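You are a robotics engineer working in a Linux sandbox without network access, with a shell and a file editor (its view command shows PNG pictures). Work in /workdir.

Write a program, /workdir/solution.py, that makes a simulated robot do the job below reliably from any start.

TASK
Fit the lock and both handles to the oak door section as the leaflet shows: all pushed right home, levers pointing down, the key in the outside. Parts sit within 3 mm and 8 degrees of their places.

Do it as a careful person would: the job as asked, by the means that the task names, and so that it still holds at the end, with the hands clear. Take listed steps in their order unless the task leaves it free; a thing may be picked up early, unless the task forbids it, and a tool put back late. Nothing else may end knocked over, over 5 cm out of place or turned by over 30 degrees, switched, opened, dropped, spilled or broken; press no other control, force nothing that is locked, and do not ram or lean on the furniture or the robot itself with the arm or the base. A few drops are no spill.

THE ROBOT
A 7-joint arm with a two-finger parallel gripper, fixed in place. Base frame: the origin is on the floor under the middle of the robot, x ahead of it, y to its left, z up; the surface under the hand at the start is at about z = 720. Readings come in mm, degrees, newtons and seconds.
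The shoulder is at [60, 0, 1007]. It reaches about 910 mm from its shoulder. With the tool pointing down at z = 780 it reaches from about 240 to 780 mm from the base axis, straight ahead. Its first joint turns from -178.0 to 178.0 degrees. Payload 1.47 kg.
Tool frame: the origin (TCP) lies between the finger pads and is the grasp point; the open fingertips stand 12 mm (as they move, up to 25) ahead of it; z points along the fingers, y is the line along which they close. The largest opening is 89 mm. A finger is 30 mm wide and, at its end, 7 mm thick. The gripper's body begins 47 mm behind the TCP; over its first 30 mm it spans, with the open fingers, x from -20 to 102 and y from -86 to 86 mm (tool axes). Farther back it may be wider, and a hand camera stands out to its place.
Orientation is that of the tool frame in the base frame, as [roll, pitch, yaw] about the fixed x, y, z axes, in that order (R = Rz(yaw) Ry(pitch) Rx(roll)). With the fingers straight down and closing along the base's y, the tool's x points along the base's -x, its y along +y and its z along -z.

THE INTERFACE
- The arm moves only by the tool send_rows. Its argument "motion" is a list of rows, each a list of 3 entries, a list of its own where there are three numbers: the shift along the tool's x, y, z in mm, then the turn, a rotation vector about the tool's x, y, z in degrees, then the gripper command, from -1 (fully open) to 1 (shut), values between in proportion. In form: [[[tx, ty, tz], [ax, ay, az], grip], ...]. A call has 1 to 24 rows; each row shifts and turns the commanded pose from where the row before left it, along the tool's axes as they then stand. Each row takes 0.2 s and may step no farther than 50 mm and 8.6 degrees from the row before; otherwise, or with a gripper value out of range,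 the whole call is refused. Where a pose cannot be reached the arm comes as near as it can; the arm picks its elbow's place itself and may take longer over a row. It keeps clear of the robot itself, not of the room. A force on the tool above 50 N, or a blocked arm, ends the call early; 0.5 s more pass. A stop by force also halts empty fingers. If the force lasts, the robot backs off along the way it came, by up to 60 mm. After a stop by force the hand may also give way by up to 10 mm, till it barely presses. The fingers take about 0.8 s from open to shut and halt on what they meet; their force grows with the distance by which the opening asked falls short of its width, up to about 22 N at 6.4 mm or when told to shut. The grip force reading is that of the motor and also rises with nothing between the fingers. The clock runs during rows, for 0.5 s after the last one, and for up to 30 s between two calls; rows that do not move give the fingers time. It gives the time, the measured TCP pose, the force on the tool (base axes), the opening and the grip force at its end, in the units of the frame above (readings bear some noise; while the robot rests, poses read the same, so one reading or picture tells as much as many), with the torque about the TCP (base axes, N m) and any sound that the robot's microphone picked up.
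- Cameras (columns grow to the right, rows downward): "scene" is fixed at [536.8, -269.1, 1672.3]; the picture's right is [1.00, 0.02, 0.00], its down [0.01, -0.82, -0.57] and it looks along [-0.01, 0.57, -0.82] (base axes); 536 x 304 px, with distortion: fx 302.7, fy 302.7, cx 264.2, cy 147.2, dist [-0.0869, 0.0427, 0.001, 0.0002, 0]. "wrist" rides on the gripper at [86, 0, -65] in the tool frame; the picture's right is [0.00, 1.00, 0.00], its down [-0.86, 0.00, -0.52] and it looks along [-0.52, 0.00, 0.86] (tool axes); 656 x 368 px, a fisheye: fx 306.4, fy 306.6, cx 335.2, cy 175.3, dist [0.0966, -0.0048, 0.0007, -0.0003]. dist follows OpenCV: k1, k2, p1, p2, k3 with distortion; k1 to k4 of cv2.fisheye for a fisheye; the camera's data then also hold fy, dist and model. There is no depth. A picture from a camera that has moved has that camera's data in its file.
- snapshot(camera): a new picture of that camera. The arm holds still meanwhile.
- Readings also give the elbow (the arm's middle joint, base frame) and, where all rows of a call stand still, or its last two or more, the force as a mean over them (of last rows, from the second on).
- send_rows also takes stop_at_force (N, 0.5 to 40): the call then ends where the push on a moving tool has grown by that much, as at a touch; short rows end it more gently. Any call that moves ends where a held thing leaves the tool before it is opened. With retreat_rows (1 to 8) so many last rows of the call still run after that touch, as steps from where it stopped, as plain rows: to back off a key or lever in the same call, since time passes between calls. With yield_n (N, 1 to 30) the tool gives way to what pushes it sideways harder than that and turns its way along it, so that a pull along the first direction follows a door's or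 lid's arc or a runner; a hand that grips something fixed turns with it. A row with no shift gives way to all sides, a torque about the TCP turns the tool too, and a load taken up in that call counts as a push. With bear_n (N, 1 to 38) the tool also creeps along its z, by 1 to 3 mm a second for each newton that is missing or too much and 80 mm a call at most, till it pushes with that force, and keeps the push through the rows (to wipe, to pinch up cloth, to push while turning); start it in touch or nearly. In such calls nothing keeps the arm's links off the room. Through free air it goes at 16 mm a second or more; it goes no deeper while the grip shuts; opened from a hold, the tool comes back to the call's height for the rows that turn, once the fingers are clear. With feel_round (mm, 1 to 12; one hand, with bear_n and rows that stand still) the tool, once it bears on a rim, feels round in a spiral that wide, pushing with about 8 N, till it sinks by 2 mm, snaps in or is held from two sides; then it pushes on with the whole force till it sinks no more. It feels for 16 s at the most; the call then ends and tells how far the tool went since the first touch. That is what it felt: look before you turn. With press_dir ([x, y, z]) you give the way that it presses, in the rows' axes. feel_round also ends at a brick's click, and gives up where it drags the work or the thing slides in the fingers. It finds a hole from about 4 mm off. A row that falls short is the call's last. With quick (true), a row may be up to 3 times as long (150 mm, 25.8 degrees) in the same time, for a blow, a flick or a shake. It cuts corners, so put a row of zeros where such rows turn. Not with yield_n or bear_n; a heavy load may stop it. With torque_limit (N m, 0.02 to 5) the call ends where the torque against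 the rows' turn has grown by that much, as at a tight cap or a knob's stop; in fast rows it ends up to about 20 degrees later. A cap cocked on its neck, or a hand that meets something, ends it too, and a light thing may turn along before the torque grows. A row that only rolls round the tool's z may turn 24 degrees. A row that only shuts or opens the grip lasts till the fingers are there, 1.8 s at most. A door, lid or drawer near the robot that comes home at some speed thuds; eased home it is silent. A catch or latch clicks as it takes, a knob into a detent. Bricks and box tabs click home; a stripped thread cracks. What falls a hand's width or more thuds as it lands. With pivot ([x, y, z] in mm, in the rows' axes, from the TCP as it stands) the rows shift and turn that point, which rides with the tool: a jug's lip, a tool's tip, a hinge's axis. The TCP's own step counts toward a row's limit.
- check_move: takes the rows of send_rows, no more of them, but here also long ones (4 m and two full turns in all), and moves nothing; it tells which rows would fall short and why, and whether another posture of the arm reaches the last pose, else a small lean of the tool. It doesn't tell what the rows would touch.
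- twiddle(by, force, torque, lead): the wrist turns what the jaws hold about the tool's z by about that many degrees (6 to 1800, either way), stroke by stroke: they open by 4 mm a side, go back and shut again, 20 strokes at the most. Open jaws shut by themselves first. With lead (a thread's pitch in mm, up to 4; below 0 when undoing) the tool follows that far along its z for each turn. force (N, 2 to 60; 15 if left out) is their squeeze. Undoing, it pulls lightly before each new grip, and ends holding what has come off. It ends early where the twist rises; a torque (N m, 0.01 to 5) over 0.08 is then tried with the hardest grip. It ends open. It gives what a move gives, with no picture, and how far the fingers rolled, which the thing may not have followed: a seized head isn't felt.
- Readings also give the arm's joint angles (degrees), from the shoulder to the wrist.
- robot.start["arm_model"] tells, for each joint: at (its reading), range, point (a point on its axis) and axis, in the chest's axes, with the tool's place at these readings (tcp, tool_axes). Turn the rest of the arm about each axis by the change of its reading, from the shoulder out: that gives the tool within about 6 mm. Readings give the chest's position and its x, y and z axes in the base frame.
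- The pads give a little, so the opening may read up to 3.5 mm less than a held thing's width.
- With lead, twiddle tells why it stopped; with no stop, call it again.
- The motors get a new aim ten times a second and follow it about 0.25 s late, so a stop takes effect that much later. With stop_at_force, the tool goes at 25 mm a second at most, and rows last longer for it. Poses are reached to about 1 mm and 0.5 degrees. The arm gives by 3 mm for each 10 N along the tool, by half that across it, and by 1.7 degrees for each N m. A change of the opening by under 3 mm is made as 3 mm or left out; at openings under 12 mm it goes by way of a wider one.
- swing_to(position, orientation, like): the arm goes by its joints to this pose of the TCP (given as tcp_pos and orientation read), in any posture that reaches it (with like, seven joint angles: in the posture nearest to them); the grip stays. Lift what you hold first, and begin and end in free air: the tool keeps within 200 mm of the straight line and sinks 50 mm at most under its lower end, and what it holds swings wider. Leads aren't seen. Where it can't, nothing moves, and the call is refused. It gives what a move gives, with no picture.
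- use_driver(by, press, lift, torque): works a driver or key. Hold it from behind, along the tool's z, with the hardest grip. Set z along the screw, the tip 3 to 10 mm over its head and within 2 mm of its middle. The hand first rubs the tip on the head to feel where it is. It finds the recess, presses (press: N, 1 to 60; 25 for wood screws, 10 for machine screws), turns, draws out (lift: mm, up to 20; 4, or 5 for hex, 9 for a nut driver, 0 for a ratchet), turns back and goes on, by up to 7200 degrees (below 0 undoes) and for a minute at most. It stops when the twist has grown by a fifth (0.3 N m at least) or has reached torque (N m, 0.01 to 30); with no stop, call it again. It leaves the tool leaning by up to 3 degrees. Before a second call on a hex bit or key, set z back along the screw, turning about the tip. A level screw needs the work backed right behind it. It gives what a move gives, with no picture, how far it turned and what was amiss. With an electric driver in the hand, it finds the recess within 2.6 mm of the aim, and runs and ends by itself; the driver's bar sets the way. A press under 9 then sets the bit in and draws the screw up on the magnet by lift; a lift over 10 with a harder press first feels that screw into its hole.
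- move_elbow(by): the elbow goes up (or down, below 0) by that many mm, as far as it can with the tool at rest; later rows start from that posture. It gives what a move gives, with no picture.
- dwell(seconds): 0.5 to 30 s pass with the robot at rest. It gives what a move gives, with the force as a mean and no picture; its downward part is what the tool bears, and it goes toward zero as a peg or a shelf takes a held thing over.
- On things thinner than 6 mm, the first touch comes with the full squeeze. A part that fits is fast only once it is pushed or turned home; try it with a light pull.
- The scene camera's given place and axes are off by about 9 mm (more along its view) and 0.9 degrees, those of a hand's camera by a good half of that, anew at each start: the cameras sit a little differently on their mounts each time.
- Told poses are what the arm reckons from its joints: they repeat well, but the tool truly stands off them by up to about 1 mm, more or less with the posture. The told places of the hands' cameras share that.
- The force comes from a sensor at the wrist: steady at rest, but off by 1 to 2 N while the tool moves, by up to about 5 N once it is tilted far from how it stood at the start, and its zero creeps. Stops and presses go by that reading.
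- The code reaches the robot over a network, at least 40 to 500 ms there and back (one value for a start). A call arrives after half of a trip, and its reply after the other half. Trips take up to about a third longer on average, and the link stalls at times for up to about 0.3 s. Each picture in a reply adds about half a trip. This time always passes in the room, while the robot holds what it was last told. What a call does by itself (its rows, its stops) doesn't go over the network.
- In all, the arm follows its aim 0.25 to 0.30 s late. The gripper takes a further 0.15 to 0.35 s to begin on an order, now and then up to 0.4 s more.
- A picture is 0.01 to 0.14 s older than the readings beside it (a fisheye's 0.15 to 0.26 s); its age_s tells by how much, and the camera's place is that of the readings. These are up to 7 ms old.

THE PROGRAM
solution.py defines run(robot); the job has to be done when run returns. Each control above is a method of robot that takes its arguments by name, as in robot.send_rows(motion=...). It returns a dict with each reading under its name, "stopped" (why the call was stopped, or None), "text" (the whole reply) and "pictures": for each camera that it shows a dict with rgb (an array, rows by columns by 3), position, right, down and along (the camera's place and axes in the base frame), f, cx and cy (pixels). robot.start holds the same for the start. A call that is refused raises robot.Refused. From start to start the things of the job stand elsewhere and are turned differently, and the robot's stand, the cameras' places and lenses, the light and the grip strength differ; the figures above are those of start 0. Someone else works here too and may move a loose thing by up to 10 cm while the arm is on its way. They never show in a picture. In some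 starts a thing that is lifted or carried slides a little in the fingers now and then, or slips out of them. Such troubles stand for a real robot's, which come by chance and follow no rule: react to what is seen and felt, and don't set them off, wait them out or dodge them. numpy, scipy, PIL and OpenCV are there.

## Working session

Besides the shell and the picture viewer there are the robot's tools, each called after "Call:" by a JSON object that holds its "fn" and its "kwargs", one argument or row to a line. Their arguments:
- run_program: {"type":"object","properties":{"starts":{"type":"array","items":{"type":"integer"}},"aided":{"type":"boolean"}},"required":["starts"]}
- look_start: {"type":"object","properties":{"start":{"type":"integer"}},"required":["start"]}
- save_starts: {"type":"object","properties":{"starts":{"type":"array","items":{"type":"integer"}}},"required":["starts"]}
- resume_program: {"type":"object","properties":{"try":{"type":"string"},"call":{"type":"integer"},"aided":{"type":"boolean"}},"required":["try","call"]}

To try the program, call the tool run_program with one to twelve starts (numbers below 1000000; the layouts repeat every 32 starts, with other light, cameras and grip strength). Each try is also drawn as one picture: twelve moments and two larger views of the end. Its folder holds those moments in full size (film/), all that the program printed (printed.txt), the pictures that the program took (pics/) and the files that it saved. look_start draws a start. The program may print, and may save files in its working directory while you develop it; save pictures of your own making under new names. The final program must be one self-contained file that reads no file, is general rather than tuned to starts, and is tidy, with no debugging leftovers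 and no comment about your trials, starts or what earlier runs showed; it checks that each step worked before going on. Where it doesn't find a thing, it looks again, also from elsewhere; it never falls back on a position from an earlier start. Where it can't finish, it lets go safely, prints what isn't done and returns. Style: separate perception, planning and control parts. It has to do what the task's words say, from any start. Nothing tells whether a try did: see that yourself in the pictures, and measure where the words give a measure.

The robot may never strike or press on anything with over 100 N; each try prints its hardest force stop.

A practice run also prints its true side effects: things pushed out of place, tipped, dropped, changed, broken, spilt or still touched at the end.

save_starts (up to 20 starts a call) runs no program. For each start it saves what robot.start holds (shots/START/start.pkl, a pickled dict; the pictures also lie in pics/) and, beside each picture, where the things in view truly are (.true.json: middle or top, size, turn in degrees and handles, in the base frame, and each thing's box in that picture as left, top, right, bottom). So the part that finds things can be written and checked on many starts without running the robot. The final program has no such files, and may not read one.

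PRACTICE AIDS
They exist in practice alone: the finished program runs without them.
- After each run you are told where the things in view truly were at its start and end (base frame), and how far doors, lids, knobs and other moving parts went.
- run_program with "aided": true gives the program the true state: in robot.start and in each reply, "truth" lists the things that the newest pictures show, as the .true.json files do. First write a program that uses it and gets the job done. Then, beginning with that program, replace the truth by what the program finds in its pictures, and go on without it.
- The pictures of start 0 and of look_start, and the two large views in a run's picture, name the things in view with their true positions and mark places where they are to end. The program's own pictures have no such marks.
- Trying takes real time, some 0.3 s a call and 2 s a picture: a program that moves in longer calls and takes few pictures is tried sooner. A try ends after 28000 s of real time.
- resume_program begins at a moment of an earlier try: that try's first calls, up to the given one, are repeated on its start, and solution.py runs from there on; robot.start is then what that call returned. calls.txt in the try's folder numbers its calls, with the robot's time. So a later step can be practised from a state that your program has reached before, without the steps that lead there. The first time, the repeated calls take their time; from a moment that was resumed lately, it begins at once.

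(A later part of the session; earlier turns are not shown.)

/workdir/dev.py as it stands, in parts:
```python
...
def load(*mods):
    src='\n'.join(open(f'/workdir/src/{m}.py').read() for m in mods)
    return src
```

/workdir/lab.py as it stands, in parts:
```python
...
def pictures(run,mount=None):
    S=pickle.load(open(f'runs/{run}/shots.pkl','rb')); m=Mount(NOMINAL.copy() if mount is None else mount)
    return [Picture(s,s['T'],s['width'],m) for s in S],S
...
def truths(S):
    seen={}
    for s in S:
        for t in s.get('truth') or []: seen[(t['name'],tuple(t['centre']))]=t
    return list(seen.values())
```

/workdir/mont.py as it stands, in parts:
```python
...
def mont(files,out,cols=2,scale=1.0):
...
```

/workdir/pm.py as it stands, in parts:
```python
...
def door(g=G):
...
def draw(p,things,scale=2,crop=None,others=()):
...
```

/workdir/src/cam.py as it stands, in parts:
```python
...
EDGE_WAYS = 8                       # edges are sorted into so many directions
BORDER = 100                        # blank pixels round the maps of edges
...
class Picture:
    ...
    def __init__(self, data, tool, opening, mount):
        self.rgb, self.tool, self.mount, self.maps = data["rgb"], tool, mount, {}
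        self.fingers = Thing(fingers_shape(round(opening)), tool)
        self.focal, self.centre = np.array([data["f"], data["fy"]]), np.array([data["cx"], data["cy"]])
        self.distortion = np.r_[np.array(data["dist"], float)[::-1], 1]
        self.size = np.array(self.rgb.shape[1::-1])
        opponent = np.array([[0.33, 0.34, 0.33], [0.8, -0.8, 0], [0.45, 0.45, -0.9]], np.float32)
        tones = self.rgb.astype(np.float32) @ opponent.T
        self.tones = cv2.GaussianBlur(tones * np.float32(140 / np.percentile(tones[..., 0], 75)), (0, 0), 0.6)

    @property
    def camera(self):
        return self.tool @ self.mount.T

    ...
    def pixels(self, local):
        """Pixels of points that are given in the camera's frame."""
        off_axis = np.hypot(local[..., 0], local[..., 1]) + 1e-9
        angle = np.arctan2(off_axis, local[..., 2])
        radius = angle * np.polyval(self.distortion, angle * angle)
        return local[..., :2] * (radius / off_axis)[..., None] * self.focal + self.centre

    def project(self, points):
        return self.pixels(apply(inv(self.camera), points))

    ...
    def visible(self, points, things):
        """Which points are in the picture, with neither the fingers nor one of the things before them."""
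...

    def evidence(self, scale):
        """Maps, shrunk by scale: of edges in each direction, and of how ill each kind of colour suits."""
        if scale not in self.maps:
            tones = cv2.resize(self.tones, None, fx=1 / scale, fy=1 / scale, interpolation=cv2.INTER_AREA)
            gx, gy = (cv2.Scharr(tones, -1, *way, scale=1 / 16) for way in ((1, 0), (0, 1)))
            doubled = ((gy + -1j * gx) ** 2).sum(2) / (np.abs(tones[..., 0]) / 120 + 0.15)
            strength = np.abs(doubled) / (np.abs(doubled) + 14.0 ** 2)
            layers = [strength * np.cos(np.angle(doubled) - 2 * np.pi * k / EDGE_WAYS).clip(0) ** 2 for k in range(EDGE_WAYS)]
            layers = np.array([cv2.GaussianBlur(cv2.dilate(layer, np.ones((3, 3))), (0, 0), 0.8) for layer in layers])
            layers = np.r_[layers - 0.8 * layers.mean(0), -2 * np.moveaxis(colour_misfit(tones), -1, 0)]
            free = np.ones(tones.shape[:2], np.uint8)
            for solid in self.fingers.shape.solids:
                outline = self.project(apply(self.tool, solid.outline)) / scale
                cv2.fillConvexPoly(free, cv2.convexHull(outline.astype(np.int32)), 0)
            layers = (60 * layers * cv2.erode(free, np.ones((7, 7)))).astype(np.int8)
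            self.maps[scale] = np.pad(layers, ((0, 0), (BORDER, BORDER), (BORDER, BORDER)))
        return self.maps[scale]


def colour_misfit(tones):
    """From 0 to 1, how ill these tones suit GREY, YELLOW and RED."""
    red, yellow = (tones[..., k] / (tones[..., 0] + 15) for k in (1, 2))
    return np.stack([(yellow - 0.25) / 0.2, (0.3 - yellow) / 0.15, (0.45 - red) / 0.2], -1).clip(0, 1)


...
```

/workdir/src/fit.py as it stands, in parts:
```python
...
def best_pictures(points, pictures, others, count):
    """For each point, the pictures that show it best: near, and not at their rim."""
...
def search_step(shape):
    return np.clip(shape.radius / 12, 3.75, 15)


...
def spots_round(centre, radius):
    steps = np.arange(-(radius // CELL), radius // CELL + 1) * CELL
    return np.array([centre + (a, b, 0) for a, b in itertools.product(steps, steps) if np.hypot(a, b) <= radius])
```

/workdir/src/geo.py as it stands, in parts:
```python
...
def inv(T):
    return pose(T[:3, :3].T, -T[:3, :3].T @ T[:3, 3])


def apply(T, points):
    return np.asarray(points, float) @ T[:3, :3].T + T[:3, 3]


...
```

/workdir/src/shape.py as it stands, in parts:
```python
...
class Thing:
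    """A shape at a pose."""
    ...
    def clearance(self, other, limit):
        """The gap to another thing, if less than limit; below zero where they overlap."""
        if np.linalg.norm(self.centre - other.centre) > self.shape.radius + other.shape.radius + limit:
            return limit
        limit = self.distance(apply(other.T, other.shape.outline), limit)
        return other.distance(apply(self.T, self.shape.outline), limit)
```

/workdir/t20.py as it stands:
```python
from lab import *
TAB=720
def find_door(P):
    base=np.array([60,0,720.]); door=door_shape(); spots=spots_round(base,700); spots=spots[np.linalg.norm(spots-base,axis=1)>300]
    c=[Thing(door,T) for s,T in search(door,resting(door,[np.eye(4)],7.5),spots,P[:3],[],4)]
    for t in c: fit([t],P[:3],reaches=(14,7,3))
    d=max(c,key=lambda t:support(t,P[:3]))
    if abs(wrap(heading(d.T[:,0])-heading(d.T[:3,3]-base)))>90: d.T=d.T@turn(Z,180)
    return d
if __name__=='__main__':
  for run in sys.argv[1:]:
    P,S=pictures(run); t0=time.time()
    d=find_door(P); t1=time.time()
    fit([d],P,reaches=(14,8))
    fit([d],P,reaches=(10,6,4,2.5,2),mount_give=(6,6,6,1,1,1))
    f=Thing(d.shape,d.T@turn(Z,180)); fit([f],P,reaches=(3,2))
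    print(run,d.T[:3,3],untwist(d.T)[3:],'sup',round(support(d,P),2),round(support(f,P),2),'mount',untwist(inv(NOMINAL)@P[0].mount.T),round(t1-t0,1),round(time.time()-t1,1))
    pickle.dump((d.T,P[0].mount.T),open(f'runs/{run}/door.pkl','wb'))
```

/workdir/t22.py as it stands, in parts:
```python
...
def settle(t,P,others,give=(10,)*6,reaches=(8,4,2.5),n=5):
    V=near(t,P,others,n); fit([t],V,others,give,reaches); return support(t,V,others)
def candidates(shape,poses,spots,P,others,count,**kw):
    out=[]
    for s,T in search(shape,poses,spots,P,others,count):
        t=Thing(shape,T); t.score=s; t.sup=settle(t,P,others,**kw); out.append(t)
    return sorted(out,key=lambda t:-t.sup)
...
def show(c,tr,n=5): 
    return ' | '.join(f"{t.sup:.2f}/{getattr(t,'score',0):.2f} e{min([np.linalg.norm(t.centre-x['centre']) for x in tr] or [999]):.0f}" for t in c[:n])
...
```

```bash
cd /workdir && cat > t23.py <<'E'
from t22 import *
NAMES={'lock':'sash lock','cylinder':'lock cylinder','spindle':'square spindle','keyhole plate':'keyhole plate','rose':'lever rose','lever':'steel lever','key':'door key'}
def world(run):
    D,M=pickle.load(open(f'runs/{run}/door.pkl','rb')); P,S=pictures(run,M)
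    F=[Thing(s,T) for s,T in zip([DOOR,BOARDS[0][0],BOARDS[1][0],*LEAFLETS],pickle.load(open(f'runs/{run}/fixed.pkl','rb')))]
    return P,S,F
if __name__=='__main__':
  for run in sys.argv[1:]:
    P,S,F=world(run); TR=truths(S); d=F[0]; print(run)
    foot=d.T[:3,3]-190*Z; spots=spots_round(foot,720); loc=apply(inv(d.T),spots); spots=spots[(np.abs(loc[:,0])<380)&(np.abs(loc[:,1])<520)]
    known=list(F)
    for kind in KINDS:
        tr=[x for x in TR if x['name']==NAMES[kind.name]]; t0=time.time(); c=[]
        for b,(sh,H) in zip(F[1:3],BOARDS):
            cc=[]
            for T in H.get(kind,[]):
                t=Thing(kind.shape,b.T@T); t.sup=settle(t,P,known,give=(3,3,3,5,5,5),reaches=(4,2.5),n=3); cc.append(t)
            c+=sorted(cc,key=lambda t:-t.sup)[:2]
        c.sort(key=lambda t:-t.sup); print('  ',kind.name,'held',show(c,tr,4),round(time.time()-t0,1))
        if kind in (LOCK,ROSE,LEVER):
            t0=time.time(); c=candidates(kind.shape,kind.rests,spots,P,known,10,give=(10,10,10,15,15,15))
            print('      free',show(c,tr,7),round(time.time()-t0,1))
E
python3 t23.py 019_start3 020_start0 020_start1 020_start11 > v/1.txt & python3 t23.py 020_start2 020_start21 020_start23 020_start25 020_start5 > v/2.txt; wait; cat v/1.txt v/2.txt
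```

```text
019_start3
   lock held 0.69/0.00 e1 | 0.54/0.00 e1 0.1
      free 0.52/0.32 e725 | 0.52/0.33 e727 | 0.41/0.30 e285 | 0.38/0.30 e450 | 0.36/0.31 e139 | 0.36/0.31 e176 | 0.36/0.31 e147 3.9
   cylinder held 0.78/0.00 e1 0.0
   spindle held 0.66/0.00 e4 0.0
   keyhole plate held 0.54/0.00 e1 | 0.52/0.00 e1 | 0.50/0.00 e1 | 0.48/0.00 e2 0.6
   rose held 0.21/0.00 e222 | 0.21/0.00 e227 | 0.19/0.00 e306 | 0.19/0.00 e311 0.1
      free 0.74/0.38 e1 | 0.74/0.37 e1 | 0.74/0.37 e1 | 0.61/0.37 e11 | 0.57/0.36 e1 | 0.34/0.27 e113 | 0.34/0.29 e112 6.2
   lever held 0.17/0.00 e195 | 0.15/0.00 e119 | 0.15/0.00 e119 | 0.15/0.00 e197 2.0
      free 0.55/0.31 e14 | 0.52/0.28 e2 | 0.42/0.24 e17 | 0.40/0.32 e278 | 0.37/0.23 e35 | 0.30/0.26 e243 | 0.29/0.24 e84 2.8
   key held 0.80/0.00 e0 0.0
020_start0
   lock held 0.67/0.00 e1 | 0.55/0.00 e1 0.1
      free 0.46/0.31 e548 | 0.46/0.32 e548 | 0.41/0.30 e322 | 0.39/0.30 e530 | 0.32/0.34 e554 | 0.31/0.30 e322 | 0.28/0.32 e536 3.9
   cylinder held 0.70/0.00 e1 0.0
   spindle held 0.66/0.00 e1 0.0
   keyhole plate held 0.52/0.00 e0 | 0.52/0.00 e0 | 0.52/0.00 e1 | 0.52/0.00 e1 0.6
   rose held 0.22/0.00 e235 | 0.19/0.00 e224 | 0.17/0.00 e223 | 0.17/0.00 e231 0.2
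      free 0.44/0.27 e129 | 0.41/0.28 e135 | 0.38/0.25 e156 | 0.37/0.27 e127 | 0.29/0.26 e145 | 0.29/0.27 e299 | 0.29/0.25 e295 6.2
   lever held 0.20/0.00 e116 | 0.20/0.00 e115 | 0.15/0.00 e212 | 0.15/0.00 e212 1.3
      free 0.53/0.36 e344 | 0.51/0.35 e330 | 0.45/0.31 e3 | 0.45/0.35 e353 | 0.40/0.31 e333 | 0.38/0.31 e403 | 0.35/0.39 e3 2.3
   key held 0.78/0.00 e1 0.0
020_start1
   lock held 0.17/0.00 e125 | 0.16/0.00 e126 0.1
      free 0.46/0.31 e115 | 0.46/0.31 e219 | 0.46/0.32 e115 | 0.45/0.36 e154 | 0.43/0.37 e152 | 0.41/0.30 e218 | 0.41/0.30 e181 3.5
   cylinder held 0.71/0.00 e2 0.0
   spindle held 0.58/0.00 e4 0.0
   keyhole plate held 0.65/0.00 e2 | 0.63/0.00 e2 | 0.57/0.00 e2 | 0.53/0.00 e2 0.5
   rose held 0.20/0.00 e140 | 0.20/0.00 e130 | 0.19/0.00 e257 | 0.17/0.00 e244 0.1
      free 0.83/0.53 e1 | 0.83/0.30 e1 | 0.83/0.57 e1 | 0.83/0.50 e1 | 0.83/0.53 e1 | 0.57/0.27 e1 | 0.53/0.27 e13 6.1
   lever held 0.52/0.00 e2 | 0.37/0.00 e3 | 0.20/0.00 e123 | 0.16/0.00 e101 1.3
      free 0.43/0.25 e37 | 0.42/0.24 e15 | 0.39/0.24 e82 | 0.36/0.25 e36 | 0.34/0.26 e324 | 0.32/0.23 e253 | 0.27/0.23 e246 2.5
   key held 0.74/0.00 e1 0.0
020_start11
   lock held 0.17/0.00 e115 | 0.17/0.00 e118 0.1
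      free 0.65/0.37 e1 | 0.62/0.38 e1 | 0.48/0.35 e574 | 0.44/0.35 e14 | 0.41/0.34 e574 | 0.35/0.33 e511 | 0.34/0.32 e512 3.8
   cylinder held 0.60/0.00 e0 0.0
   spindle held 0.59/0.00 e2 0.0
   keyhole plate held 0.51/0.00 e1 | 0.51/0.00 e1 | 0.51/0.00 e2 | 0.49/0.00 e2 0.6
   rose held 0.18/0.00 e65 | 0.17/0.00 e76 | 0.17/0.00 e83 | 0.15/0.00 e71 0.1
      free 0.56/0.28 e6 | 0.55/0.31 e4 | 0.49/0.31 e16 | 0.48/0.33 e14 | 0.47/0.29 e15 | 0.34/0.28 e158 | 0.34/0.28 e158 6.0
   lever held 0.22/0.00 e122 | 0.21/0.00 e117 | 0.19/0.00 e153 | 0.14/0.00 e181 1.3
      free 0.55/0.33 e2 | 0.46/0.30 e12 | 0.46/0.28 e36 | 0.41/0.34 e332 | 0.39/0.35 e2 | 0.37/0.31 e323 | 0.37/0.32 e314 2.6
   key held 0.68/0.00 e1 0.0
020_start2
   lock held 0.27/0.00 e89 | 0.27/0.00 e89 0.1
      free 0.70/0.39 e2 | 0.60/0.35 e2 | 0.40/0.34 e607 | 0.39/0.33 e607 | 0.38/0.35 e247 | 0.37/0.34 e239 | 0.36/0.33 e314 3.6
   cylinder held 0.68/0.00 e1 0.0
   spindle held 0.69/0.00 e1 0.0
   keyhole plate held 0.59/0.00 e2 | 0.59/0.00 e2 | 0.53/0.00 e2 | 0.53/0.00 e2 0.5
   rose held 0.28/0.00 e265 | 0.26/0.00 e259 | 0.21/0.00 e90 | 0.20/0.00 e87 0.1
      free 0.69/0.29 e1 | 0.43/0.30 e240 | 0.41/0.29 e325 | 0.36/0.32 e315 | 0.36/0.30 e329 | 0.35/0.29 e243 | 0.35/0.30 e210 5.9
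   lever held 0.22/0.00 e273 | 0.22/0.00 e243 | 0.18/0.00 e140 | 0.17/0.00 e160 1.3
      free 0.49/0.41 e16 | 0.45/0.27 e287 | 0.38/0.32 e11 | 0.35/0.25 e281 | 0.35/0.26 e102 | 0.33/0.28 e39 | 0.31/0.25 e180 2.5
   key held 0.76/0.00 e1 0.0
020_start21
   lock held 0.18/0.00 e141 | 0.17/0.00 e138 0.1
      free 0.57/0.35 e2 | 0.54/0.33 e2 | 0.49/0.32 e745 | 0.47/0.32 e763 | 0.41/0.34 e341 | 0.39/0.31 e340 | 0.31/0.35 e56 3.6
   cylinder held 0.60/0.00 e0 0.0
   spindle held 0.61/0.00 e1 0.0
   keyhole plate held 0.52/0.00 e2 | 0.51/0.00 e2 | 0.50/0.00 e1 | 0.49/0.00 e2 0.5
   rose held 0.18/0.00 e266 | 0.17/0.00 e267 | 0.16/0.00 e146 | 0.15/0.00 e156 0.1
      free 0.40/0.27 e175 | 0.39/0.26 e175 | 0.39/0.27 e175 | 0.38/0.27 e175 | 0.37/0.25 e325 | 0.35/0.25 e390 | 0.32/0.26 e284 6.3
   lever held 0.23/0.00 e114 | 0.22/0.00 e108 | 0.18/0.00 e96 | 0.18/0.00 e91 1.3
      free 0.54/0.30 e3 | 0.49/0.26 e5 | 0.43/0.25 e37 | 0.42/0.30 e38 | 0.38/0.22 e15 | 0.27/0.22 e236 | 0.26/0.21 e260 2.3
   key held 0.75/0.00 e2 0.0
020_start23
   lock held 0.25/0.00 e69 | 0.23/0.00 e72 0.1
      free 0.48/0.31 e585 | 0.46/0.31 e608 | 0.41/0.31 e135 | 0.38/0.31 e411 | 0.33/0.31 e437 | 0.32/0.31 e247 | 0.25/0.33 e421 3.6
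   cylinder held 0.60/0.00 e1 0.0
   spindle held 0.62/0.00 e3 0.0
   keyhole plate held 0.51/0.00 e1 | 0.51/0.00 e1 | 0.50/0.00 e1 | 0.48/0.00 e2 0.5
   rose held 0.17/0.00 e120 | 0.16/0.00 e216 | 0.16/0.00 e114 | 0.14/0.00 e222 0.1
      free 0.58/0.30 e1 | 0.41/0.36 e75 | 0.40/0.37 e73 | 0.39/0.28 e55 | 0.39/0.35 e74 | 0.38/0.34 e73 | 0.36/0.29 e50 6.6
   lever held 0.15/0.00 e117 | 0.13/0.00 e145 | 0.13/0.00 e140 | 0.13/0.00 e101 1.4
      free 0.55/0.38 e4 | 0.46/0.33 e2 | 0.43/0.24 e21 | 0.34/0.26 e106 | 0.34/0.26 e39 | 0.32/0.24 e37 | 0.29/0.24 e38 2.6
   key held 0.73/0.00 e1 0.0
020_start25
   lock held 0.17/0.00 e66 | 0.15/0.00 e66 0.1
      free 0.37/0.31 e201 | 0.37/0.34 e125 | 0.37/0.31 e526 | 0.36/0.31 e150 | 0.35/0.31 e440 | 0.35/0.33 e126 | 0.35/0.31 e179 3.6
   cylinder held 0.67/0.00 e1 0.0
   spindle held 0.67/0.00 e1 0.0
   keyhole plate held 0.51/0.00 e0 | 0.50/0.00 e1 | 0.45/0.00 e1 | 0.44/0.00 e1 0.5
   rose held 0.17/0.00 e154 | 0.17/0.00 e94 | 0.16/0.00 e146 | 0.16/0.00 e97 0.1
      free 0.74/0.38 e1 | 0.74/0.36 e1 | 0.73/0.35 e13 | 0.73/0.35 e1 | 0.68/0.37 e10 | 0.58/0.35 e1 | 0.43/0.30 e358 5.8
   lever held 0.19/0.00 e125 | 0.18/0.00 e139 | 0.17/0.00 e150 | 0.16/0.00 e137 1.3
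      free 0.56/0.28 e5 | 0.51/0.34 e2 | 0.42/0.27 e39 | 0.41/0.24 e35 | 0.33/0.23 e30 | 0.31/0.22 e101 | 0.30/0.27 e290 2.4
   key held 0.76/0.00 e1 0.0
020_start5
   lock held 0.69/0.00 e1 | 0.53/0.00 e1 0.1
      free 0.44/0.33 e654 | 0.44/0.32 e656 | 0.42/0.31 e440 | 0.38/0.32 e519 | 0.34/0.32 e242 | 0.34/0.31 e436 | 0.34/0.31 e264 3.7
   cylinder held 0.73/0.00 e1 0.0
   spindle held 0.64/0.00 e5 0.0
   keyhole plate held 0.60/0.00 e1 | 0.58/0.00 e1 | 0.58/0.00 e1 | 0.57/0.00 e1 0.5
   rose held 0.24/0.00 e298 | 0.21/0.00 e293 | 0.20/0.00 e219 | 0.19/0.00 e209 0.1
      free 0.68/0.35 e2 | 0.67/0.34 e2 | 0.67/0.32 e2 | 0.67/0.33 e14 | 0.59/0.32 e2 | 0.59/0.32 e2 | 0.39/0.30 e266 6.3
   lever held 0.23/0.00 e98 | 0.21/0.00 e144 | 0.21/0.00 e145 | 0.20/0.00 e95 1.3
      free 0.49/0.36 e12 | 0.47/0.27 e2 | 0.35/0.25 e376 | 0.33/0.28 e18 | 0.31/0.29 e58 | 0.29/0.25 e43 | 0.28/0.29 e45 2.7
   key held 0.76/0.00 e2 0.0
```

```bash
cd /workdir && cat > t24.py <<'E'
from t23 import *
rows=[]
for run,name,k in eval(sys.argv[1]):
    P,S,F=world(run); x=[t for t in truths(S) if t['name']==NAMES[name]][k]; c=np.array(x['centre'])
    V=best_pictures(c[None],P,F,5)[0]; r=70 if name=='rose' else 110
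    for p in (V+V[:1]*5)[:5]:
        u=p.project(c); im=cv2.getRectSubPix(np.ascontiguousarray(p.rgb[:,:,::-1]),(2*r,2*r),tuple(map(float,u))); im=cv2.resize(im,(330,330),interpolation=cv2.INTER_CUBIC)
        cv2.putText(im,f"{run[4:]} {P.index(p)} d{np.linalg.norm(c-p.eye):.0f}",(4,16),0,0.5,(0,255,255),1); rows.append(im)
mont(rows,'v/a.png',5)
E
python3 t24.py "[('020_start0','rose',0),('020_start21','rose',0),('020_start1','lock',0),('020_start25','lock',0),('020_start1','lever',1)]"
```

```text
(no output)
```

View /workdir/v/a.png

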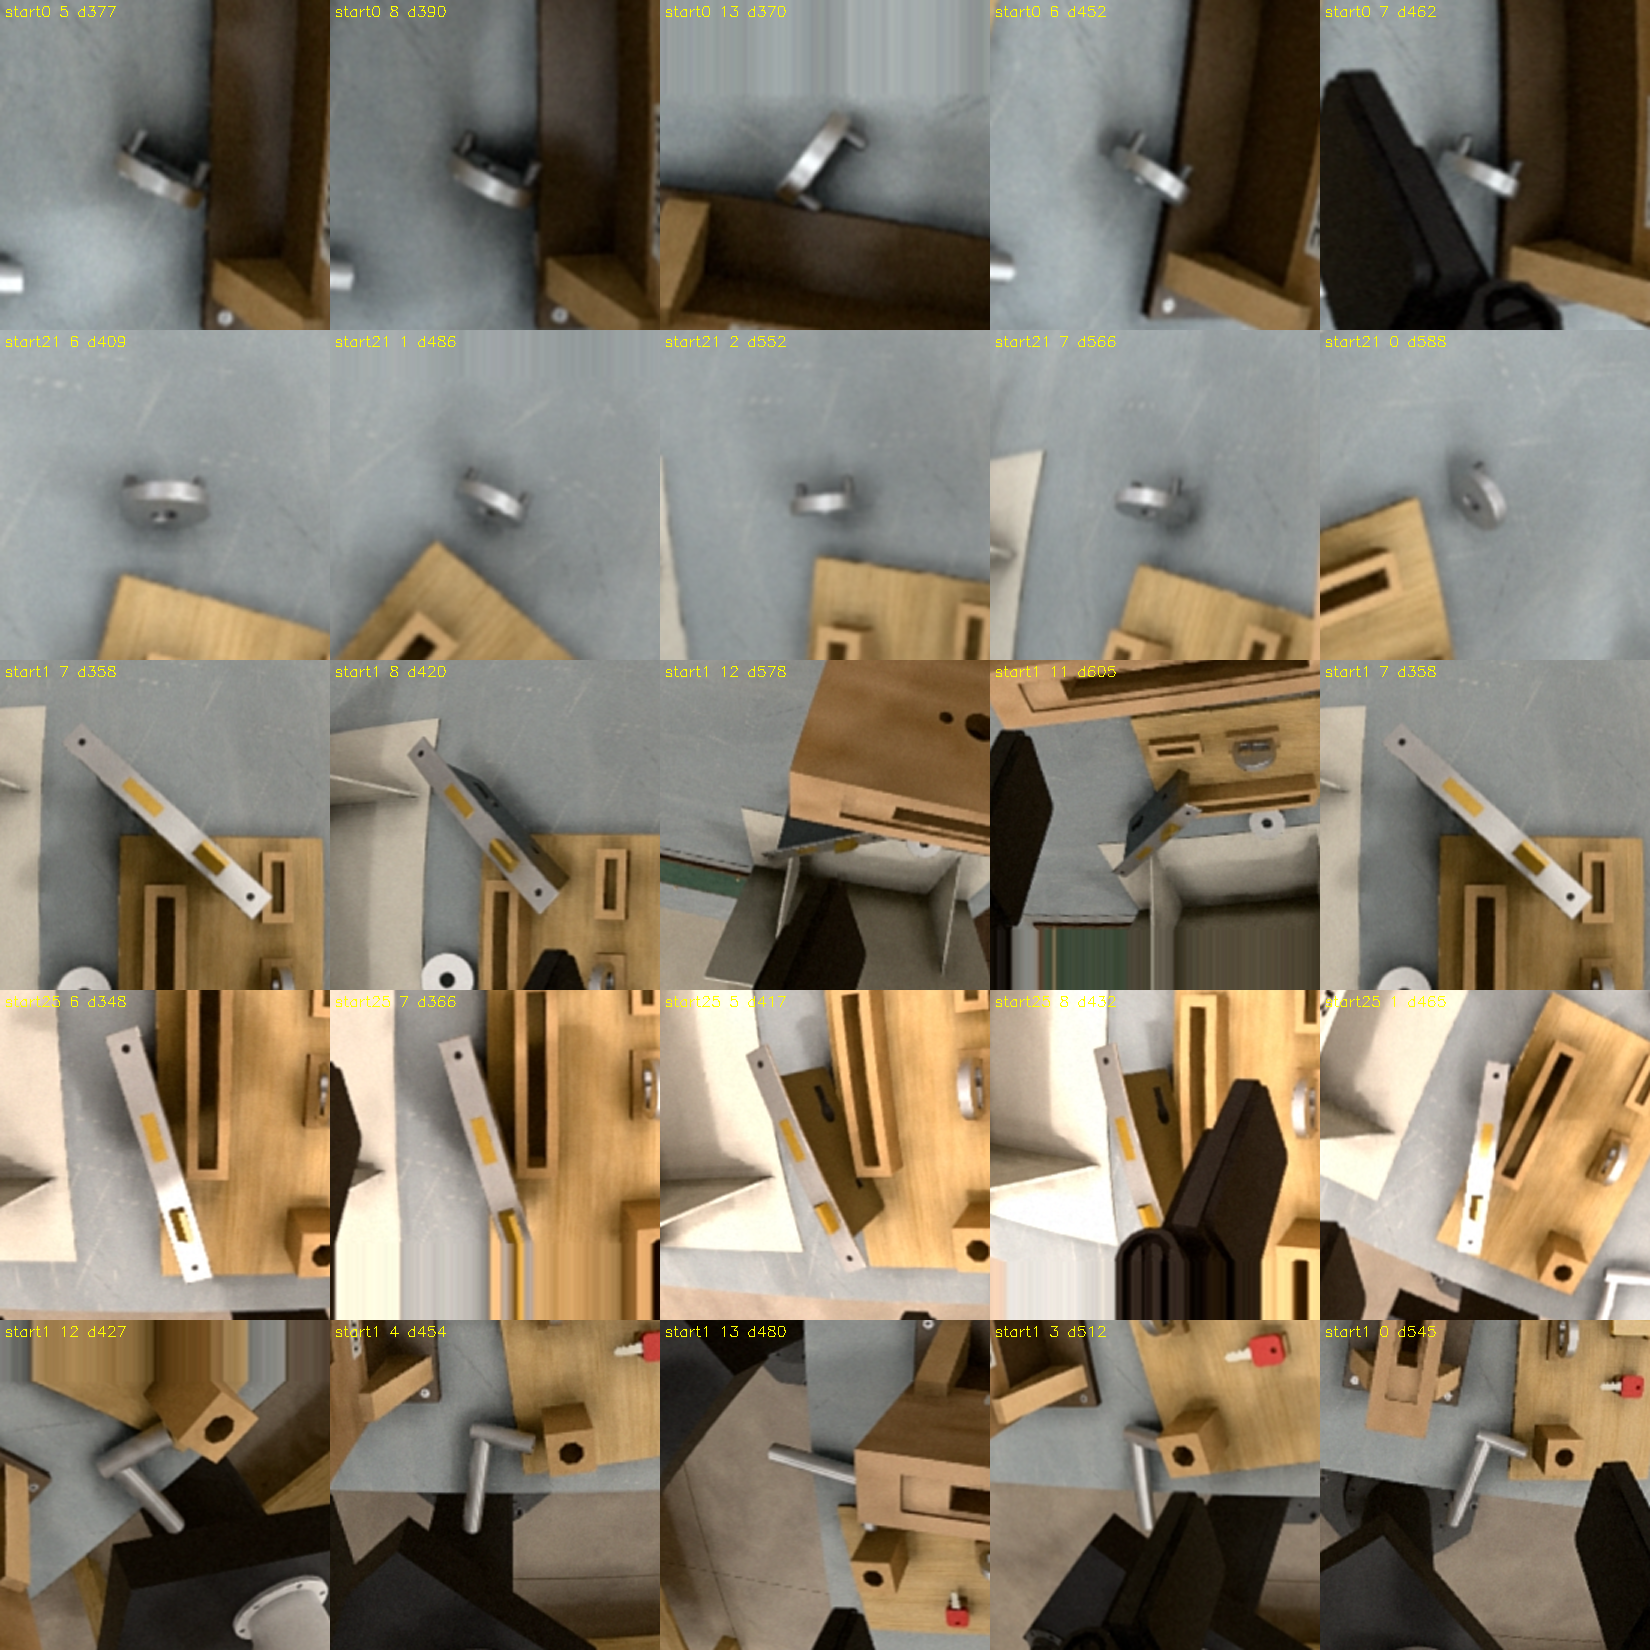

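```bash
cd /workdir && cat > t25.py <<'E'
from t23 import *
rows=[]
for run,i in eval(sys.argv[1]):
    P,S,F=world(run); p=P[i]; t=cv2.GaussianBlur(p.tones,(0,0),1.0)
    y=t[...,2]/(t[...,0]+15); r=t[...,1]/(t[...,0]+15)
    rows+= [np.ascontiguousarray(p.rgb[:,:,::-1]), cv2.cvtColor((128+y*700).clip(0,255).astype(np.uint8),cv2.COLOR_GRAY2BGR), cv2.cvtColor((128+r*1000).clip(0,255).astype(np.uint8),cv2.COLOR_GRAY2BGR)]
mont(rows,'v/a.png',3)
E
python3 t25.py "[('020_start0',5),('020_start21',6),('020_start25',4),('020_start2',5)]"
```

```text
(no output)
```

View /workdir/v/a.png

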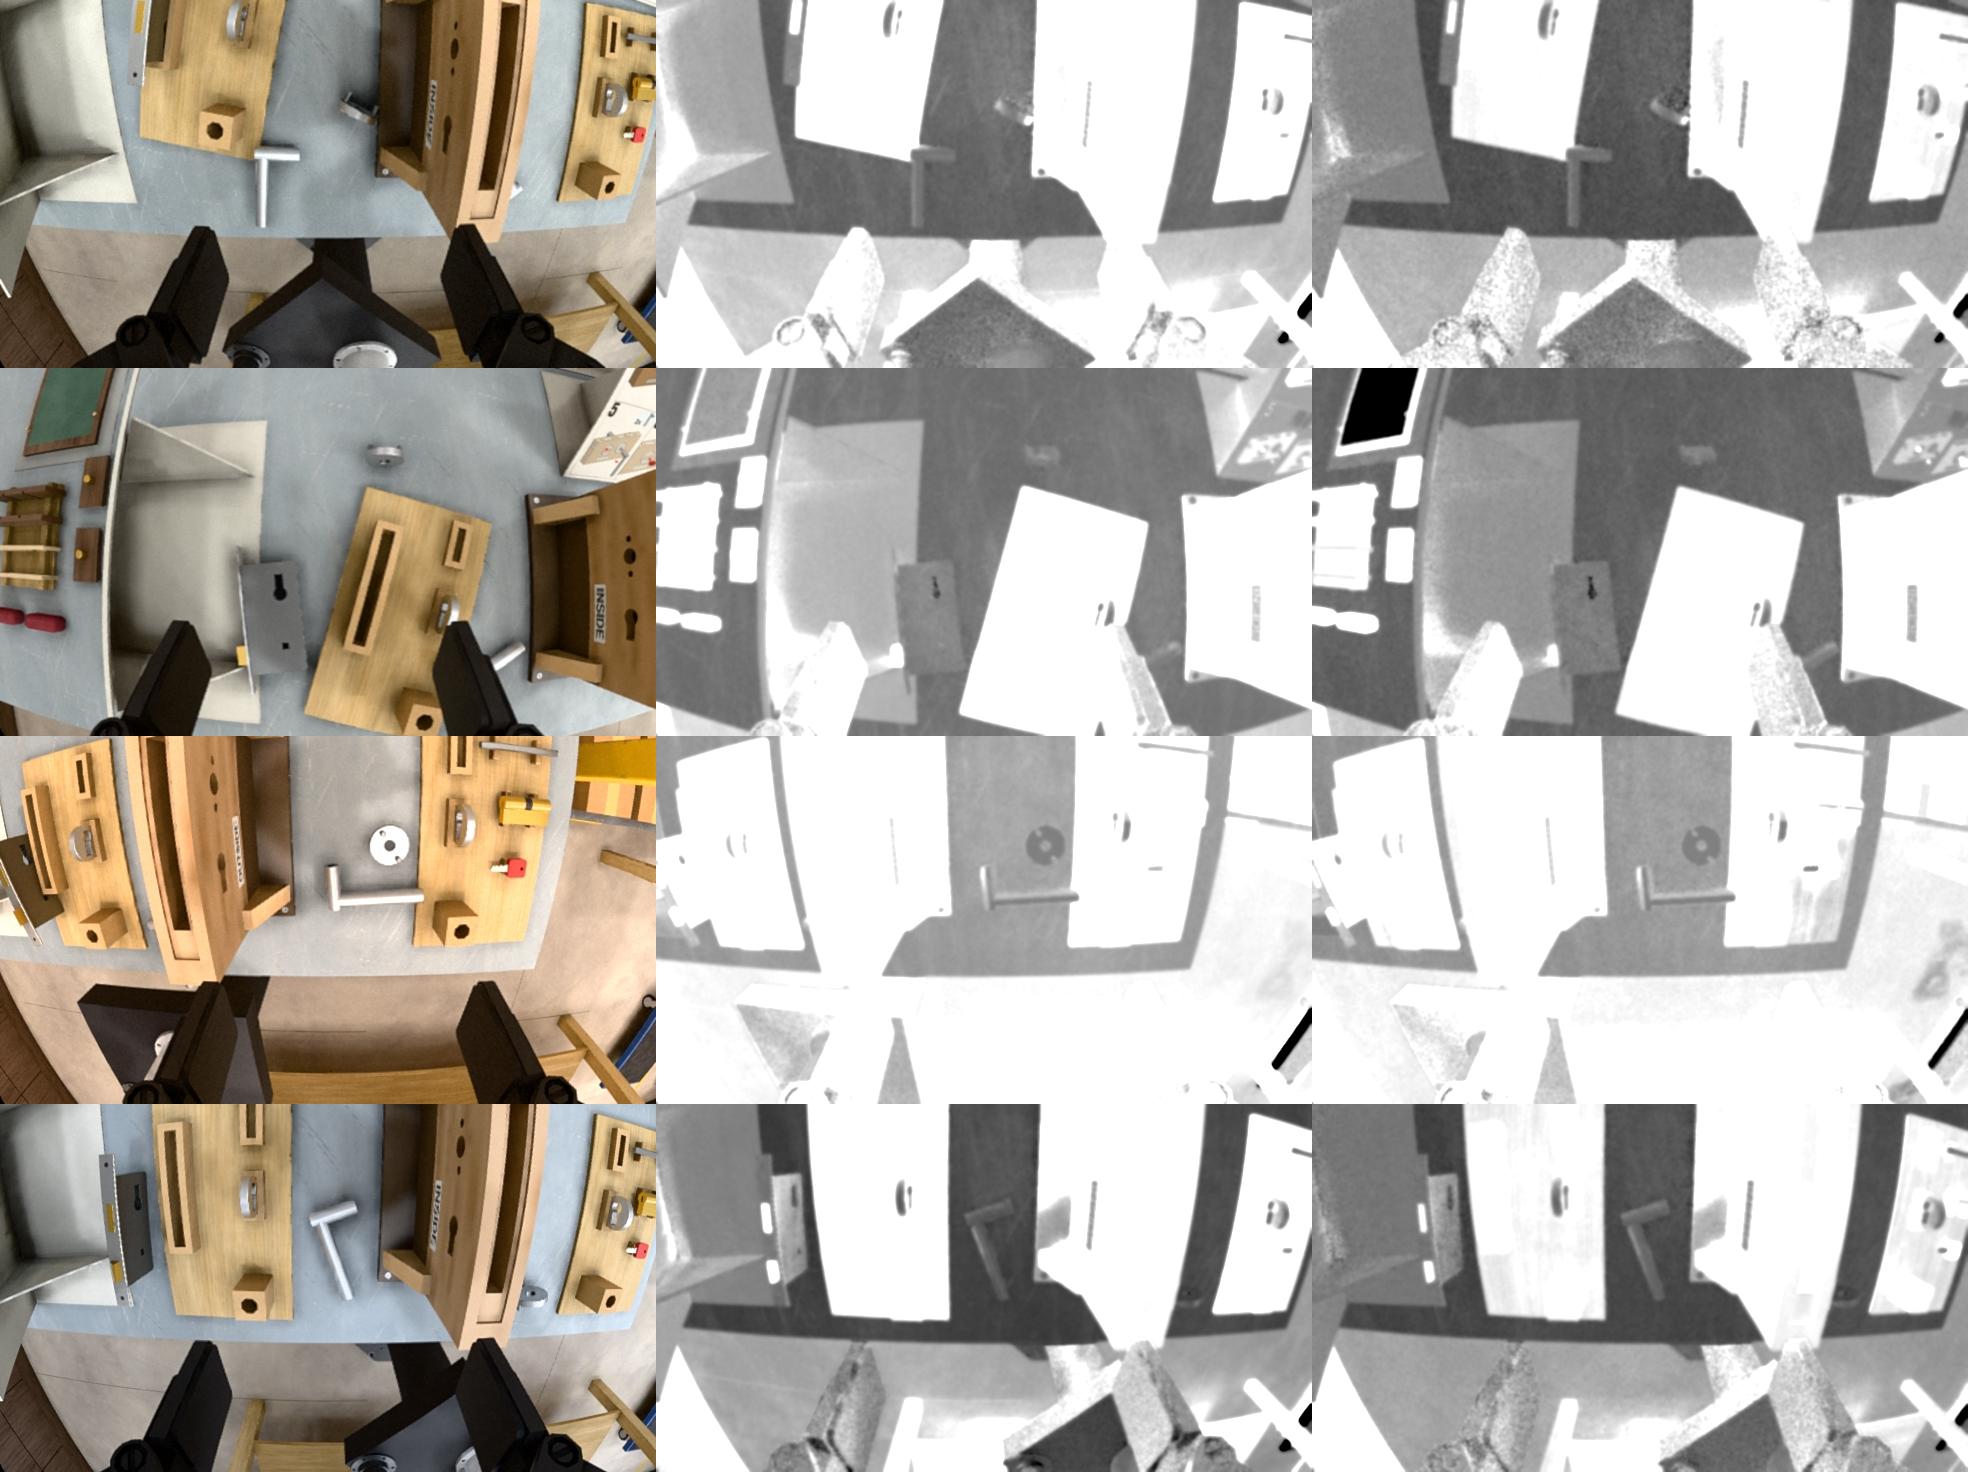

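```bash
cd /workdir && python3 - <<'E'
s=open('src/cam.py').read()
old=s[s.index("    def evidence(self, scale):"):s.index("def colour_misfit")]
new='''    def explain(self, things):
        """From now on, searches pass over the edges that these things account for."""
        self.free, self.maps = np.ones(self.rgb.shape[:2], np.uint8), {}
        for thing in [self.fingers, *things]:
            for solid in thing.shape.solids:
                outline = apply(inv(self.camera) @ thing.T, solid.outline)
                flat = thing is not self.fingers and np.ptp(solid.corners[:, 2]) < 11 and solid.radius > 100
                if not flat and outline[:, 2].min() > 5:
                    cv2.fillConvexPoly(self.free, cv2.convexHull(self.pixels(outline).astype(np.int32)), 0)
            points = apply(thing.T, thing.shape.points)
            for u, v in self.project(points[self.visible(points, [thing])]).astype(int):
                cv2.circle(self.free, (u, v), 2, 0, -1)
        self.free = cv2.erode(self.free, np.ones((5, 5)))

    def evidence(self, scale):
        """Maps, shrunk by scale: of unexplained edges in each direction, and of how ill each colour suits."""
        if scale not in self.maps:
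            tones, free = (cv2.resize(image, None, fx=1 / scale, fy=1 / scale, interpolation=cv2.INTER_AREA)
                           for image in (self.tones, self.free.astype(np.float32)))
            gx, gy = (cv2.Scharr(tones, -1, *way, scale=1 / 16) for way in ((1, 0), (0, 1)))
            doubled = ((gy - 1j * gx) ** 2).sum(2) / (np.abs(tones[..., 0]) / 120 + 0.15)
            strength = free ** 2 * np.abs(doubled) / (np.abs(doubled) + 14.0 ** 2)
            layers = [strength * np.cos(np.angle(doubled) - 2 * np.pi * k / EDGE_WAYS).clip(0) ** 2 for k in range(EDGE_WAYS)]
            layers = np.array([cv2.GaussianBlur(cv2.dilate(layer, np.ones((3, 3))), (0, 0), 0.8) for layer in layers])
            layers = np.r_[layers - 0.8 * layers.mean(0), -2 * free * np.moveaxis(colour_misfit(tones), -1, 0)]
            self.maps[scale] = np.pad((60 * layers).astype(np.int8), ((0, 0), (BORDER, BORDER), (BORDER, BORDER)))
        return self.maps[scale]


'''
s=s.replace(old,new)
s=s.replace('self.rgb, self.tool, self.mount, self.maps = data["rgb"], tool, mount, {}','self.rgb, self.tool, self.mount = data["rgb"], tool, mount')
s=s.replace("(0, 0), 0.6)\n\n    @property\n    def camera","(0, 0), 0.6)\n        self.explain([])\n\n    @property\n    def camera")
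open('src/cam.py','w').write(s)
s=open('t23.py').read()
s=s[:s.index("if __name__")]+'''
def places(d,F):
    foot=d.T[:3,3]-190*Z; spots=spots_round(foot,720); loc=apply(inv(d.T),spots); spots=spots[(np.abs(loc[:,0])<380)&(np.abs(loc[:,1])<520)]
    on=np.any([np.all(np.abs(apply(inv(b.T),spots)[:,:2])<(185,120),1) for b in F[1:3]],0)
    return np.r_[spots,spots[on]+8.6*Z]
if __name__=='__main__':
  for run in sys.argv[1:]:
    P,S,F=world(run); TR=truths(S); d=F[0]; print(run)
    spots=places(d,F); known=list(F); need={k:len(k.homes) for k in KINDS}
    for b,(sh,H) in zip(F[1:3],BOARDS):
        for kind,TT in H.items():
            cc=[]
            for T in TT:
                t=Thing(kind.shape,b.T@T); t.sup=settle(t,P,known,give=(3,3,3,5,5,5),reaches=(4,2.5),n=3); cc.append(t)
            t=max(cc,key=lambda t:t.sup)
            if t.sup>0.38: known.append(t); need[kind]-=1
    for kind in KINDS:
        tr=[x for x in TR if x['name']==NAMES[kind.name]]
        for k in range(need[kind]):
            t0=time.time()
            for p in P: p.explain(known)
            c=candidates(kind.shape,kind.rests,spots,P,known,10,give=(10,10,10,15,15,15))
            c=[t for t in c if min(t.clearance(o,0) for o in known)>-6]
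            print('  ',kind.name,show(c,tr,7),round(time.time()-t0,1)); known+=c[:1]
'''
open('t23.py','w').write(s)
E
python3 t23.py 019_start3 020_start0 020_start1 020_start11 > v/1.txt & python3 t23.py 020_start2 020_start21 020_start23 020_start25  > v/2.txt; wait; cat v/1.txt v/2.txt
```

```text
019_start3
   rose 0.74/0.36 e1 | 0.74/0.35 e1 | 0.74/0.35 e1 | 0.62/0.35 e11 | 0.57/0.35 e1 | 0.35/0.28 e113 | 0.34/0.29 e113 7.9
   rose 0.42/0.25 e124 | 0.42/0.25 e126 | 0.40/0.25 e122 | 0.35/0.28 e113 | 0.34/0.26 e118 | 0.34/0.27 e113 | 0.34/0.29 e113 7.8
   lever 0.55/0.28 e14 | 0.42/0.24 e15 | 0.36/0.23 e35 | 0.28/0.19 e50 | 0.27/0.18 e55 | 0.26/0.19 e49 | 0.22/0.22 e52 3.9
   lever 0.40/0.17 e34 | 0.32/0.16 e22 | 0.31/0.16 e173 | 0.30/0.18 e45 | 0.29/0.16 e192 | 0.28/0.19 e50 | 0.26/0.19 e49 3.8
020_start0
   rose 0.45/0.24 e129 | 0.40/0.23 e165 | 0.39/0.24 e166 | 0.39/0.24 e149 | 0.38/0.25 e156 | 0.38/0.23 e166 | 0.34/0.23 e51 7.5
   rose 0.42/0.22 e547 | 0.42/0.22 e527 | 0.34/0.23 e51 | 0.34/0.23 e51 | 0.34/0.23 e182 | 0.33/0.22 e171 | 0.33/0.23 e171 7.6
   lever 0.35/0.29 e43 | 0.35/0.38 e3 | 0.34/0.28 e20 | 0.31/0.25 e41 | 0.30/0.24 e21 | 0.30/0.25 e38 | 0.26/0.30 e14 3.7
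   lever 0.35/0.21 e38 | 0.32/0.17 e413 | 0.31/0.25 e41 | 0.30/0.24 e21 | 0.25/0.22 e17 3.9
020_start1
   lock 0.40/0.22 e43 | 0.37/0.21 e42 | 0.36/0.22 e713 | 0.35/0.22 e757 | 0.33/0.21 e493 | 0.30/0.22 e470 | 0.29/0.21 e415 4.6
   rose 0.83/0.50 e1 | 0.83/0.50 e1 | 0.83/0.28 e1 | 0.83/0.44 e1 | 0.83/0.41 e1 | 0.83/0.46 e1 | 0.67/0.40 e13 7.4
   rose 0.57/0.24 e1 | 0.36/0.25 e305 | 0.35/0.25 e304 | 0.35/0.26 e304 | 0.34/0.25 e304 | 0.34/0.27 e332 | 0.32/0.24 e333 7.6
   lever 0.55/0.25 e2 | 0.43/0.28 e37 | 0.42/0.23 e15 | 0.39/0.24 e82 | 0.36/0.19 e41 | 0.36/0.26 e36 | 0.35/0.22 e13 3.7
020_start11
   lock 0.65/0.37 e1 | 0.62/0.37 e1 | 0.44/0.28 e14 | 0.43/0.30 e14 | 0.36/0.26 e58 | 0.32/0.27 e388 | 0.29/0.27 e364 5.1
   rose 0.55/0.28 e5 | 0.49/0.29 e16 | 0.48/0.29 e14 | 0.47/0.27 e15 | 0.34/0.28 e158 | 0.34/0.28 e158 | 0.31/0.27 e157 8.0
   rose 0.61/0.25 e1 | 0.61/0.25 e1 | 0.60/0.26 e1 | 0.34/0.28 e158 | 0.34/0.28 e158 | 0.31/0.27 e157 | 0.31/0.31 e426 7.8
   lever 0.55/0.33 e2 | 0.45/0.30 e12 | 0.45/0.27 e36 | 0.39/0.36 e2 | 0.39/0.25 e35 | 0.31/0.25 e41 | 0.28/0.26 e17 3.8
   lever 0.39/0.36 e2 | 0.32/0.17 e224 | 0.31/0.25 e41 | 0.28/0.26 e17 | 0.25/0.25 e53 | 0.21/0.19 e36 | 0.21/0.20 e19 3.8
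020_start2
   lock 0.70/0.34 e2 | 0.60/0.30 e2 | 0.37/0.25 e58 | 0.26/0.24 e508 | 0.23/0.25 e875 | 0.22/0.24 e62 4.4
   rose 0.70/0.29 e1 | 0.69/0.28 e1 | 0.69/0.29 e1 | 0.53/0.27 e0 | 0.52/0.27 e0 | 0.52/0.27 e1 | 0.43/0.30 e240 7.5
   rose 0.44/0.27 e240 | 0.43/0.30 e240 | 0.43/0.27 e281 | 0.42/0.26 e239 | 0.41/0.27 e145 | 0.40/0.27 e144 | 0.38/0.28 e249 7.7
   lever 0.50/0.37 e18 | 0.34/0.20 e310 | 0.34/0.23 e45 | 0.29/0.19 e22 | 0.28/0.24 e40 | 0.24/0.24 e43 | 0.23/0.20 e19 3.6
   lever 0.35/0.20 e310 | 0.34/0.23 e45 | 0.31/0.18 e404 | 0.29/0.19 e23 | 0.27/0.17 e305 | 0.27/0.18 e280 | 0.26/0.17 e409 3.5
020_start21
   lock 0.57/0.32 e2 | 0.54/0.30 e2 | 0.38/0.24 e13 | 0.37/0.26 e13 | 0.29/0.26 e390 | 0.29/0.26 e572 | 0.28/0.26 e391 4.4
   rose 0.39/0.27 e175 | 0.39/0.26 e175 | 0.38/0.27 e175 | 0.38/0.27 e175 | 0.37/0.24 e325 | 0.36/0.23 e187 | 0.33/0.25 e391 7.5
   rose 0.40/0.21 e1 | 0.37/0.24 e325 | 0.35/0.20 e319 | 0.33/0.25 e391 | 0.31/0.23 e374 | 0.29/0.22 e406 | 0.28/0.26 e368 7.8
   lever 0.54/0.28 e3 | 0.43/0.24 e37 | 0.42/0.25 e38 | 0.40/0.20 e19 | 0.31/0.16 e591 | 0.26/0.16 e74 | 0.25/0.15 e175 3.7
   lever 0.31/0.16 e591 | 0.26/0.15 e522 | 0.26/0.15 e262 | 0.26/0.16 e74 | 0.25/0.15 e175 | 0.25/0.16 e374 | 0.24/0.17 e359 3.7
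020_start23
   lock 0.37/0.25 e500 | 0.35/0.23 e498 | 0.32/0.22 e394 | 0.27/0.22 e385 | 0.27/0.22 e646 | 0.27/0.22 e298 | 0.21/0.22 e299 5.0
   rose 0.58/0.30 e1 | 0.57/0.29 e1 | 0.37/0.28 e55 | 0.36/0.26 e47 | 0.36/0.29 e50 | 0.35/0.26 e62 | 0.35/0.26 e46 8.3
   rose 0.38/0.28 e63 | 0.37/0.25 e46 | 0.36/0.28 e49 | 0.35/0.26 e62 | 0.35/0.25 e64 | 0.34/0.28 e48 | 0.34/0.30 e48 7.8
   lever 0.46/0.28 e2 | 0.34/0.21 e37 | 0.29/0.21 e9 | 0.25/0.22 e16 4.0
   lever 0.33/0.16 e106 | 0.31/0.15 e557 | 0.27/0.16 e74 | 0.24/0.15 e224 | 0.22/0.15 e245 | 0.21/0.16 e85 | 0.17/0.15 e205 3.9
020_start25
   lock 0.64/0.26 e1 | 0.44/0.25 e39 | 0.40/0.23 e37 | 0.34/0.34 e322 | 0.33/0.30 e320 | 0.30/0.23 e529 | 0.27/0.24 e532 4.5
   rose 0.75/0.36 e1 | 0.74/0.34 e1 | 0.73/0.34 e1 | 0.73/0.33 e13 | 0.68/0.34 e10 | 0.58/0.34 e1 | 0.43/0.30 e358 7.4
   rose 0.44/0.28 e344 | 0.43/0.30 e358 | 0.42/0.28 e357 | 0.40/0.28 e348 | 0.40/0.28 e356 | 0.39/0.30 e354 | 0.38/0.28 e347 7.8
   lever 0.56/0.28 e5 | 0.41/0.23 e35 | 0.38/0.19 e13 | 0.33/0.18 e245 | 0.30/0.18 e295 | 0.25/0.17 e78 3.7
   lever 0.33/0.18 e245 | 0.30/0.18 e295 | 0.28/0.16 e80 | 0.25/0.17 e78 | 0.24/0.14 e256 | 0.20/0.15 e341 | 0.19/0.15 e353 3.5
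```

```bash
cd /workdir && cat > t26.py <<'E'
from t23 import *
KN={k.name:k for k in KINDS}
def held(P,F):
    known=list(F)
    for b,(sh,H) in zip(F[1:3],BOARDS):
        for kind,TT in H.items():
            cc=[]
            for T in TT[::3] if len(TT)>10 else TT:
                t=Thing(kind.shape,b.T@T); t.sup=settle(t,P,known,give=(3,3,3,5,5,5),reaches=(4,2.5),n=3); cc.append(t)
            t=max(cc,key=lambda t:t.sup)
            if t.sup>0.38: known.append(t)
    return known
if __name__=='__main__':
  rows=[]
  for run,name,k in eval(sys.argv[1]):
    P,S,F=world(run); x=[t for t in truths(S) if t['name']==NAMES[name]][k]; c=np.array(x['centre']); kind=KN[name]
    known=held(P,F)
    for p in P: p.explain(known)
    sp=np.array([[c[0],c[1],720],[c[0],c[1],728.6]])
    cc=candidates(kind.shape,kind.rests,sp,P,known,10,give=(10,10,10,15,15,15)); print(run,x,'\n',show(cc,[x],8)); t=cc[0]
    V=best_pictures(c[None],P,known,4)[0]; r=70 if name=='rose' else 110
    for p in (V+V[:1]*5)[:3]:
        u=p.project(c); sc=165/r
        im=cv2.getRectSubPix(draw(p,[t],sc,others=known),(330,330),tuple(map(float,u*sc))); rows.append(im)
        s=int(np.clip(round(search_step(kind.shape)*306/np.linalg.norm(c-p.eye)/2.4),1,5))
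        m=p.evidence(s)[:8,BORDER:-BORDER,BORDER:-BORDER].max(0); m=cv2.resize((m.astype(float)*5).clip(0,255).astype(np.uint8),None,fx=sc*s,fy=sc*s,interpolation=cv2.INTER_NEAREST)
        rows.append(cv2.cvtColor(cv2.getRectSubPix(m,(330,330),tuple(map(float,u*sc))),cv2.COLOR_GRAY2BGR))
  mont(rows,'v/a.png',6)
E
python3 t26.py "[('020_start0','rose',0),('020_start21','rose',0),('020_start1','lock',0),('020_start23','lock',0),('020_start0','lever',0)]"
```

```text
020_start0 {'name': 'lever rose', 'centre': [389.0, 368.0, 745.0], 'size': [23.0, 50.0, 50.0], 'yaw': -162.0, 'tilt': 0, 'foot_top_z': [720.0, 770.0]} 
 0.54/0.24 e1 | 0.54/0.23 e1 | 0.53/0.22 e1 | 0.43/0.20 e6 | 0.37/0.20 e17 | 0.37/0.20 e17 | 0.36/0.17 e2 | 0.35/0.20 e17
020_start21 {'name': 'lever rose', 'centre': [649.0, 222.0, 745.0], 'size': [23.0, 50.0, 50.0], 'yaw': 179.0, 'tilt': 0, 'foot_top_z': [720.0, 770.0]} 
 0.40/0.20 e1 | 0.38/0.19 e1 | 0.34/0.18 e2 | 0.33/0.16 e4 | 0.26/0.15 e3 | 0.23/0.15 e8 | 0.21/0.14 e7
020_start1 {'name': 'sash lock', 'centre': [221.0, 747.0, 772.0], 'size': [22.0, 190.0, 86.0], 'yaw': -179.0, 'tilt': 0, 'foot_top_z': [729.0, 815.0]} 
 0.60/0.26 e1 | 0.52/0.26 e2 | 0.24/0.16 e22 | 0.23/0.15 e51 | 0.22/0.15 e48
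020_start23 {'name': 'sash lock', 'centre': [266.0, 634.0, 772.0], 'size': [22.0, 190.0, 86.0], 'yaw': 140.0, 'tilt': 0, 'foot_top_z': [729.0, 815.0]} 
 0.62/0.21 e2 | 0.53/0.19 e2 | 0.21/0.13 e21 | 0.20/0.11 e38 | 0.20/0.10 e28 | 0.19/0.12 e38 | 0.17/0.12 e29 | 0.16/0.10 e58
020_start0 {'name': 'steel lever', 'centre': [226.0, 367.0, 730.0], 'size': [58.0, 19.0, 124.0], 'yaw': 128.0, 'tilt': 86, 'foot_top_z': [712.0, 749.0]} 
 0.45/0.34 e1 | 0.34/0.25 e39 | 0.34/0.22 e37 | 0.32/0.25 e29 | 0.31/0.26 e21
```

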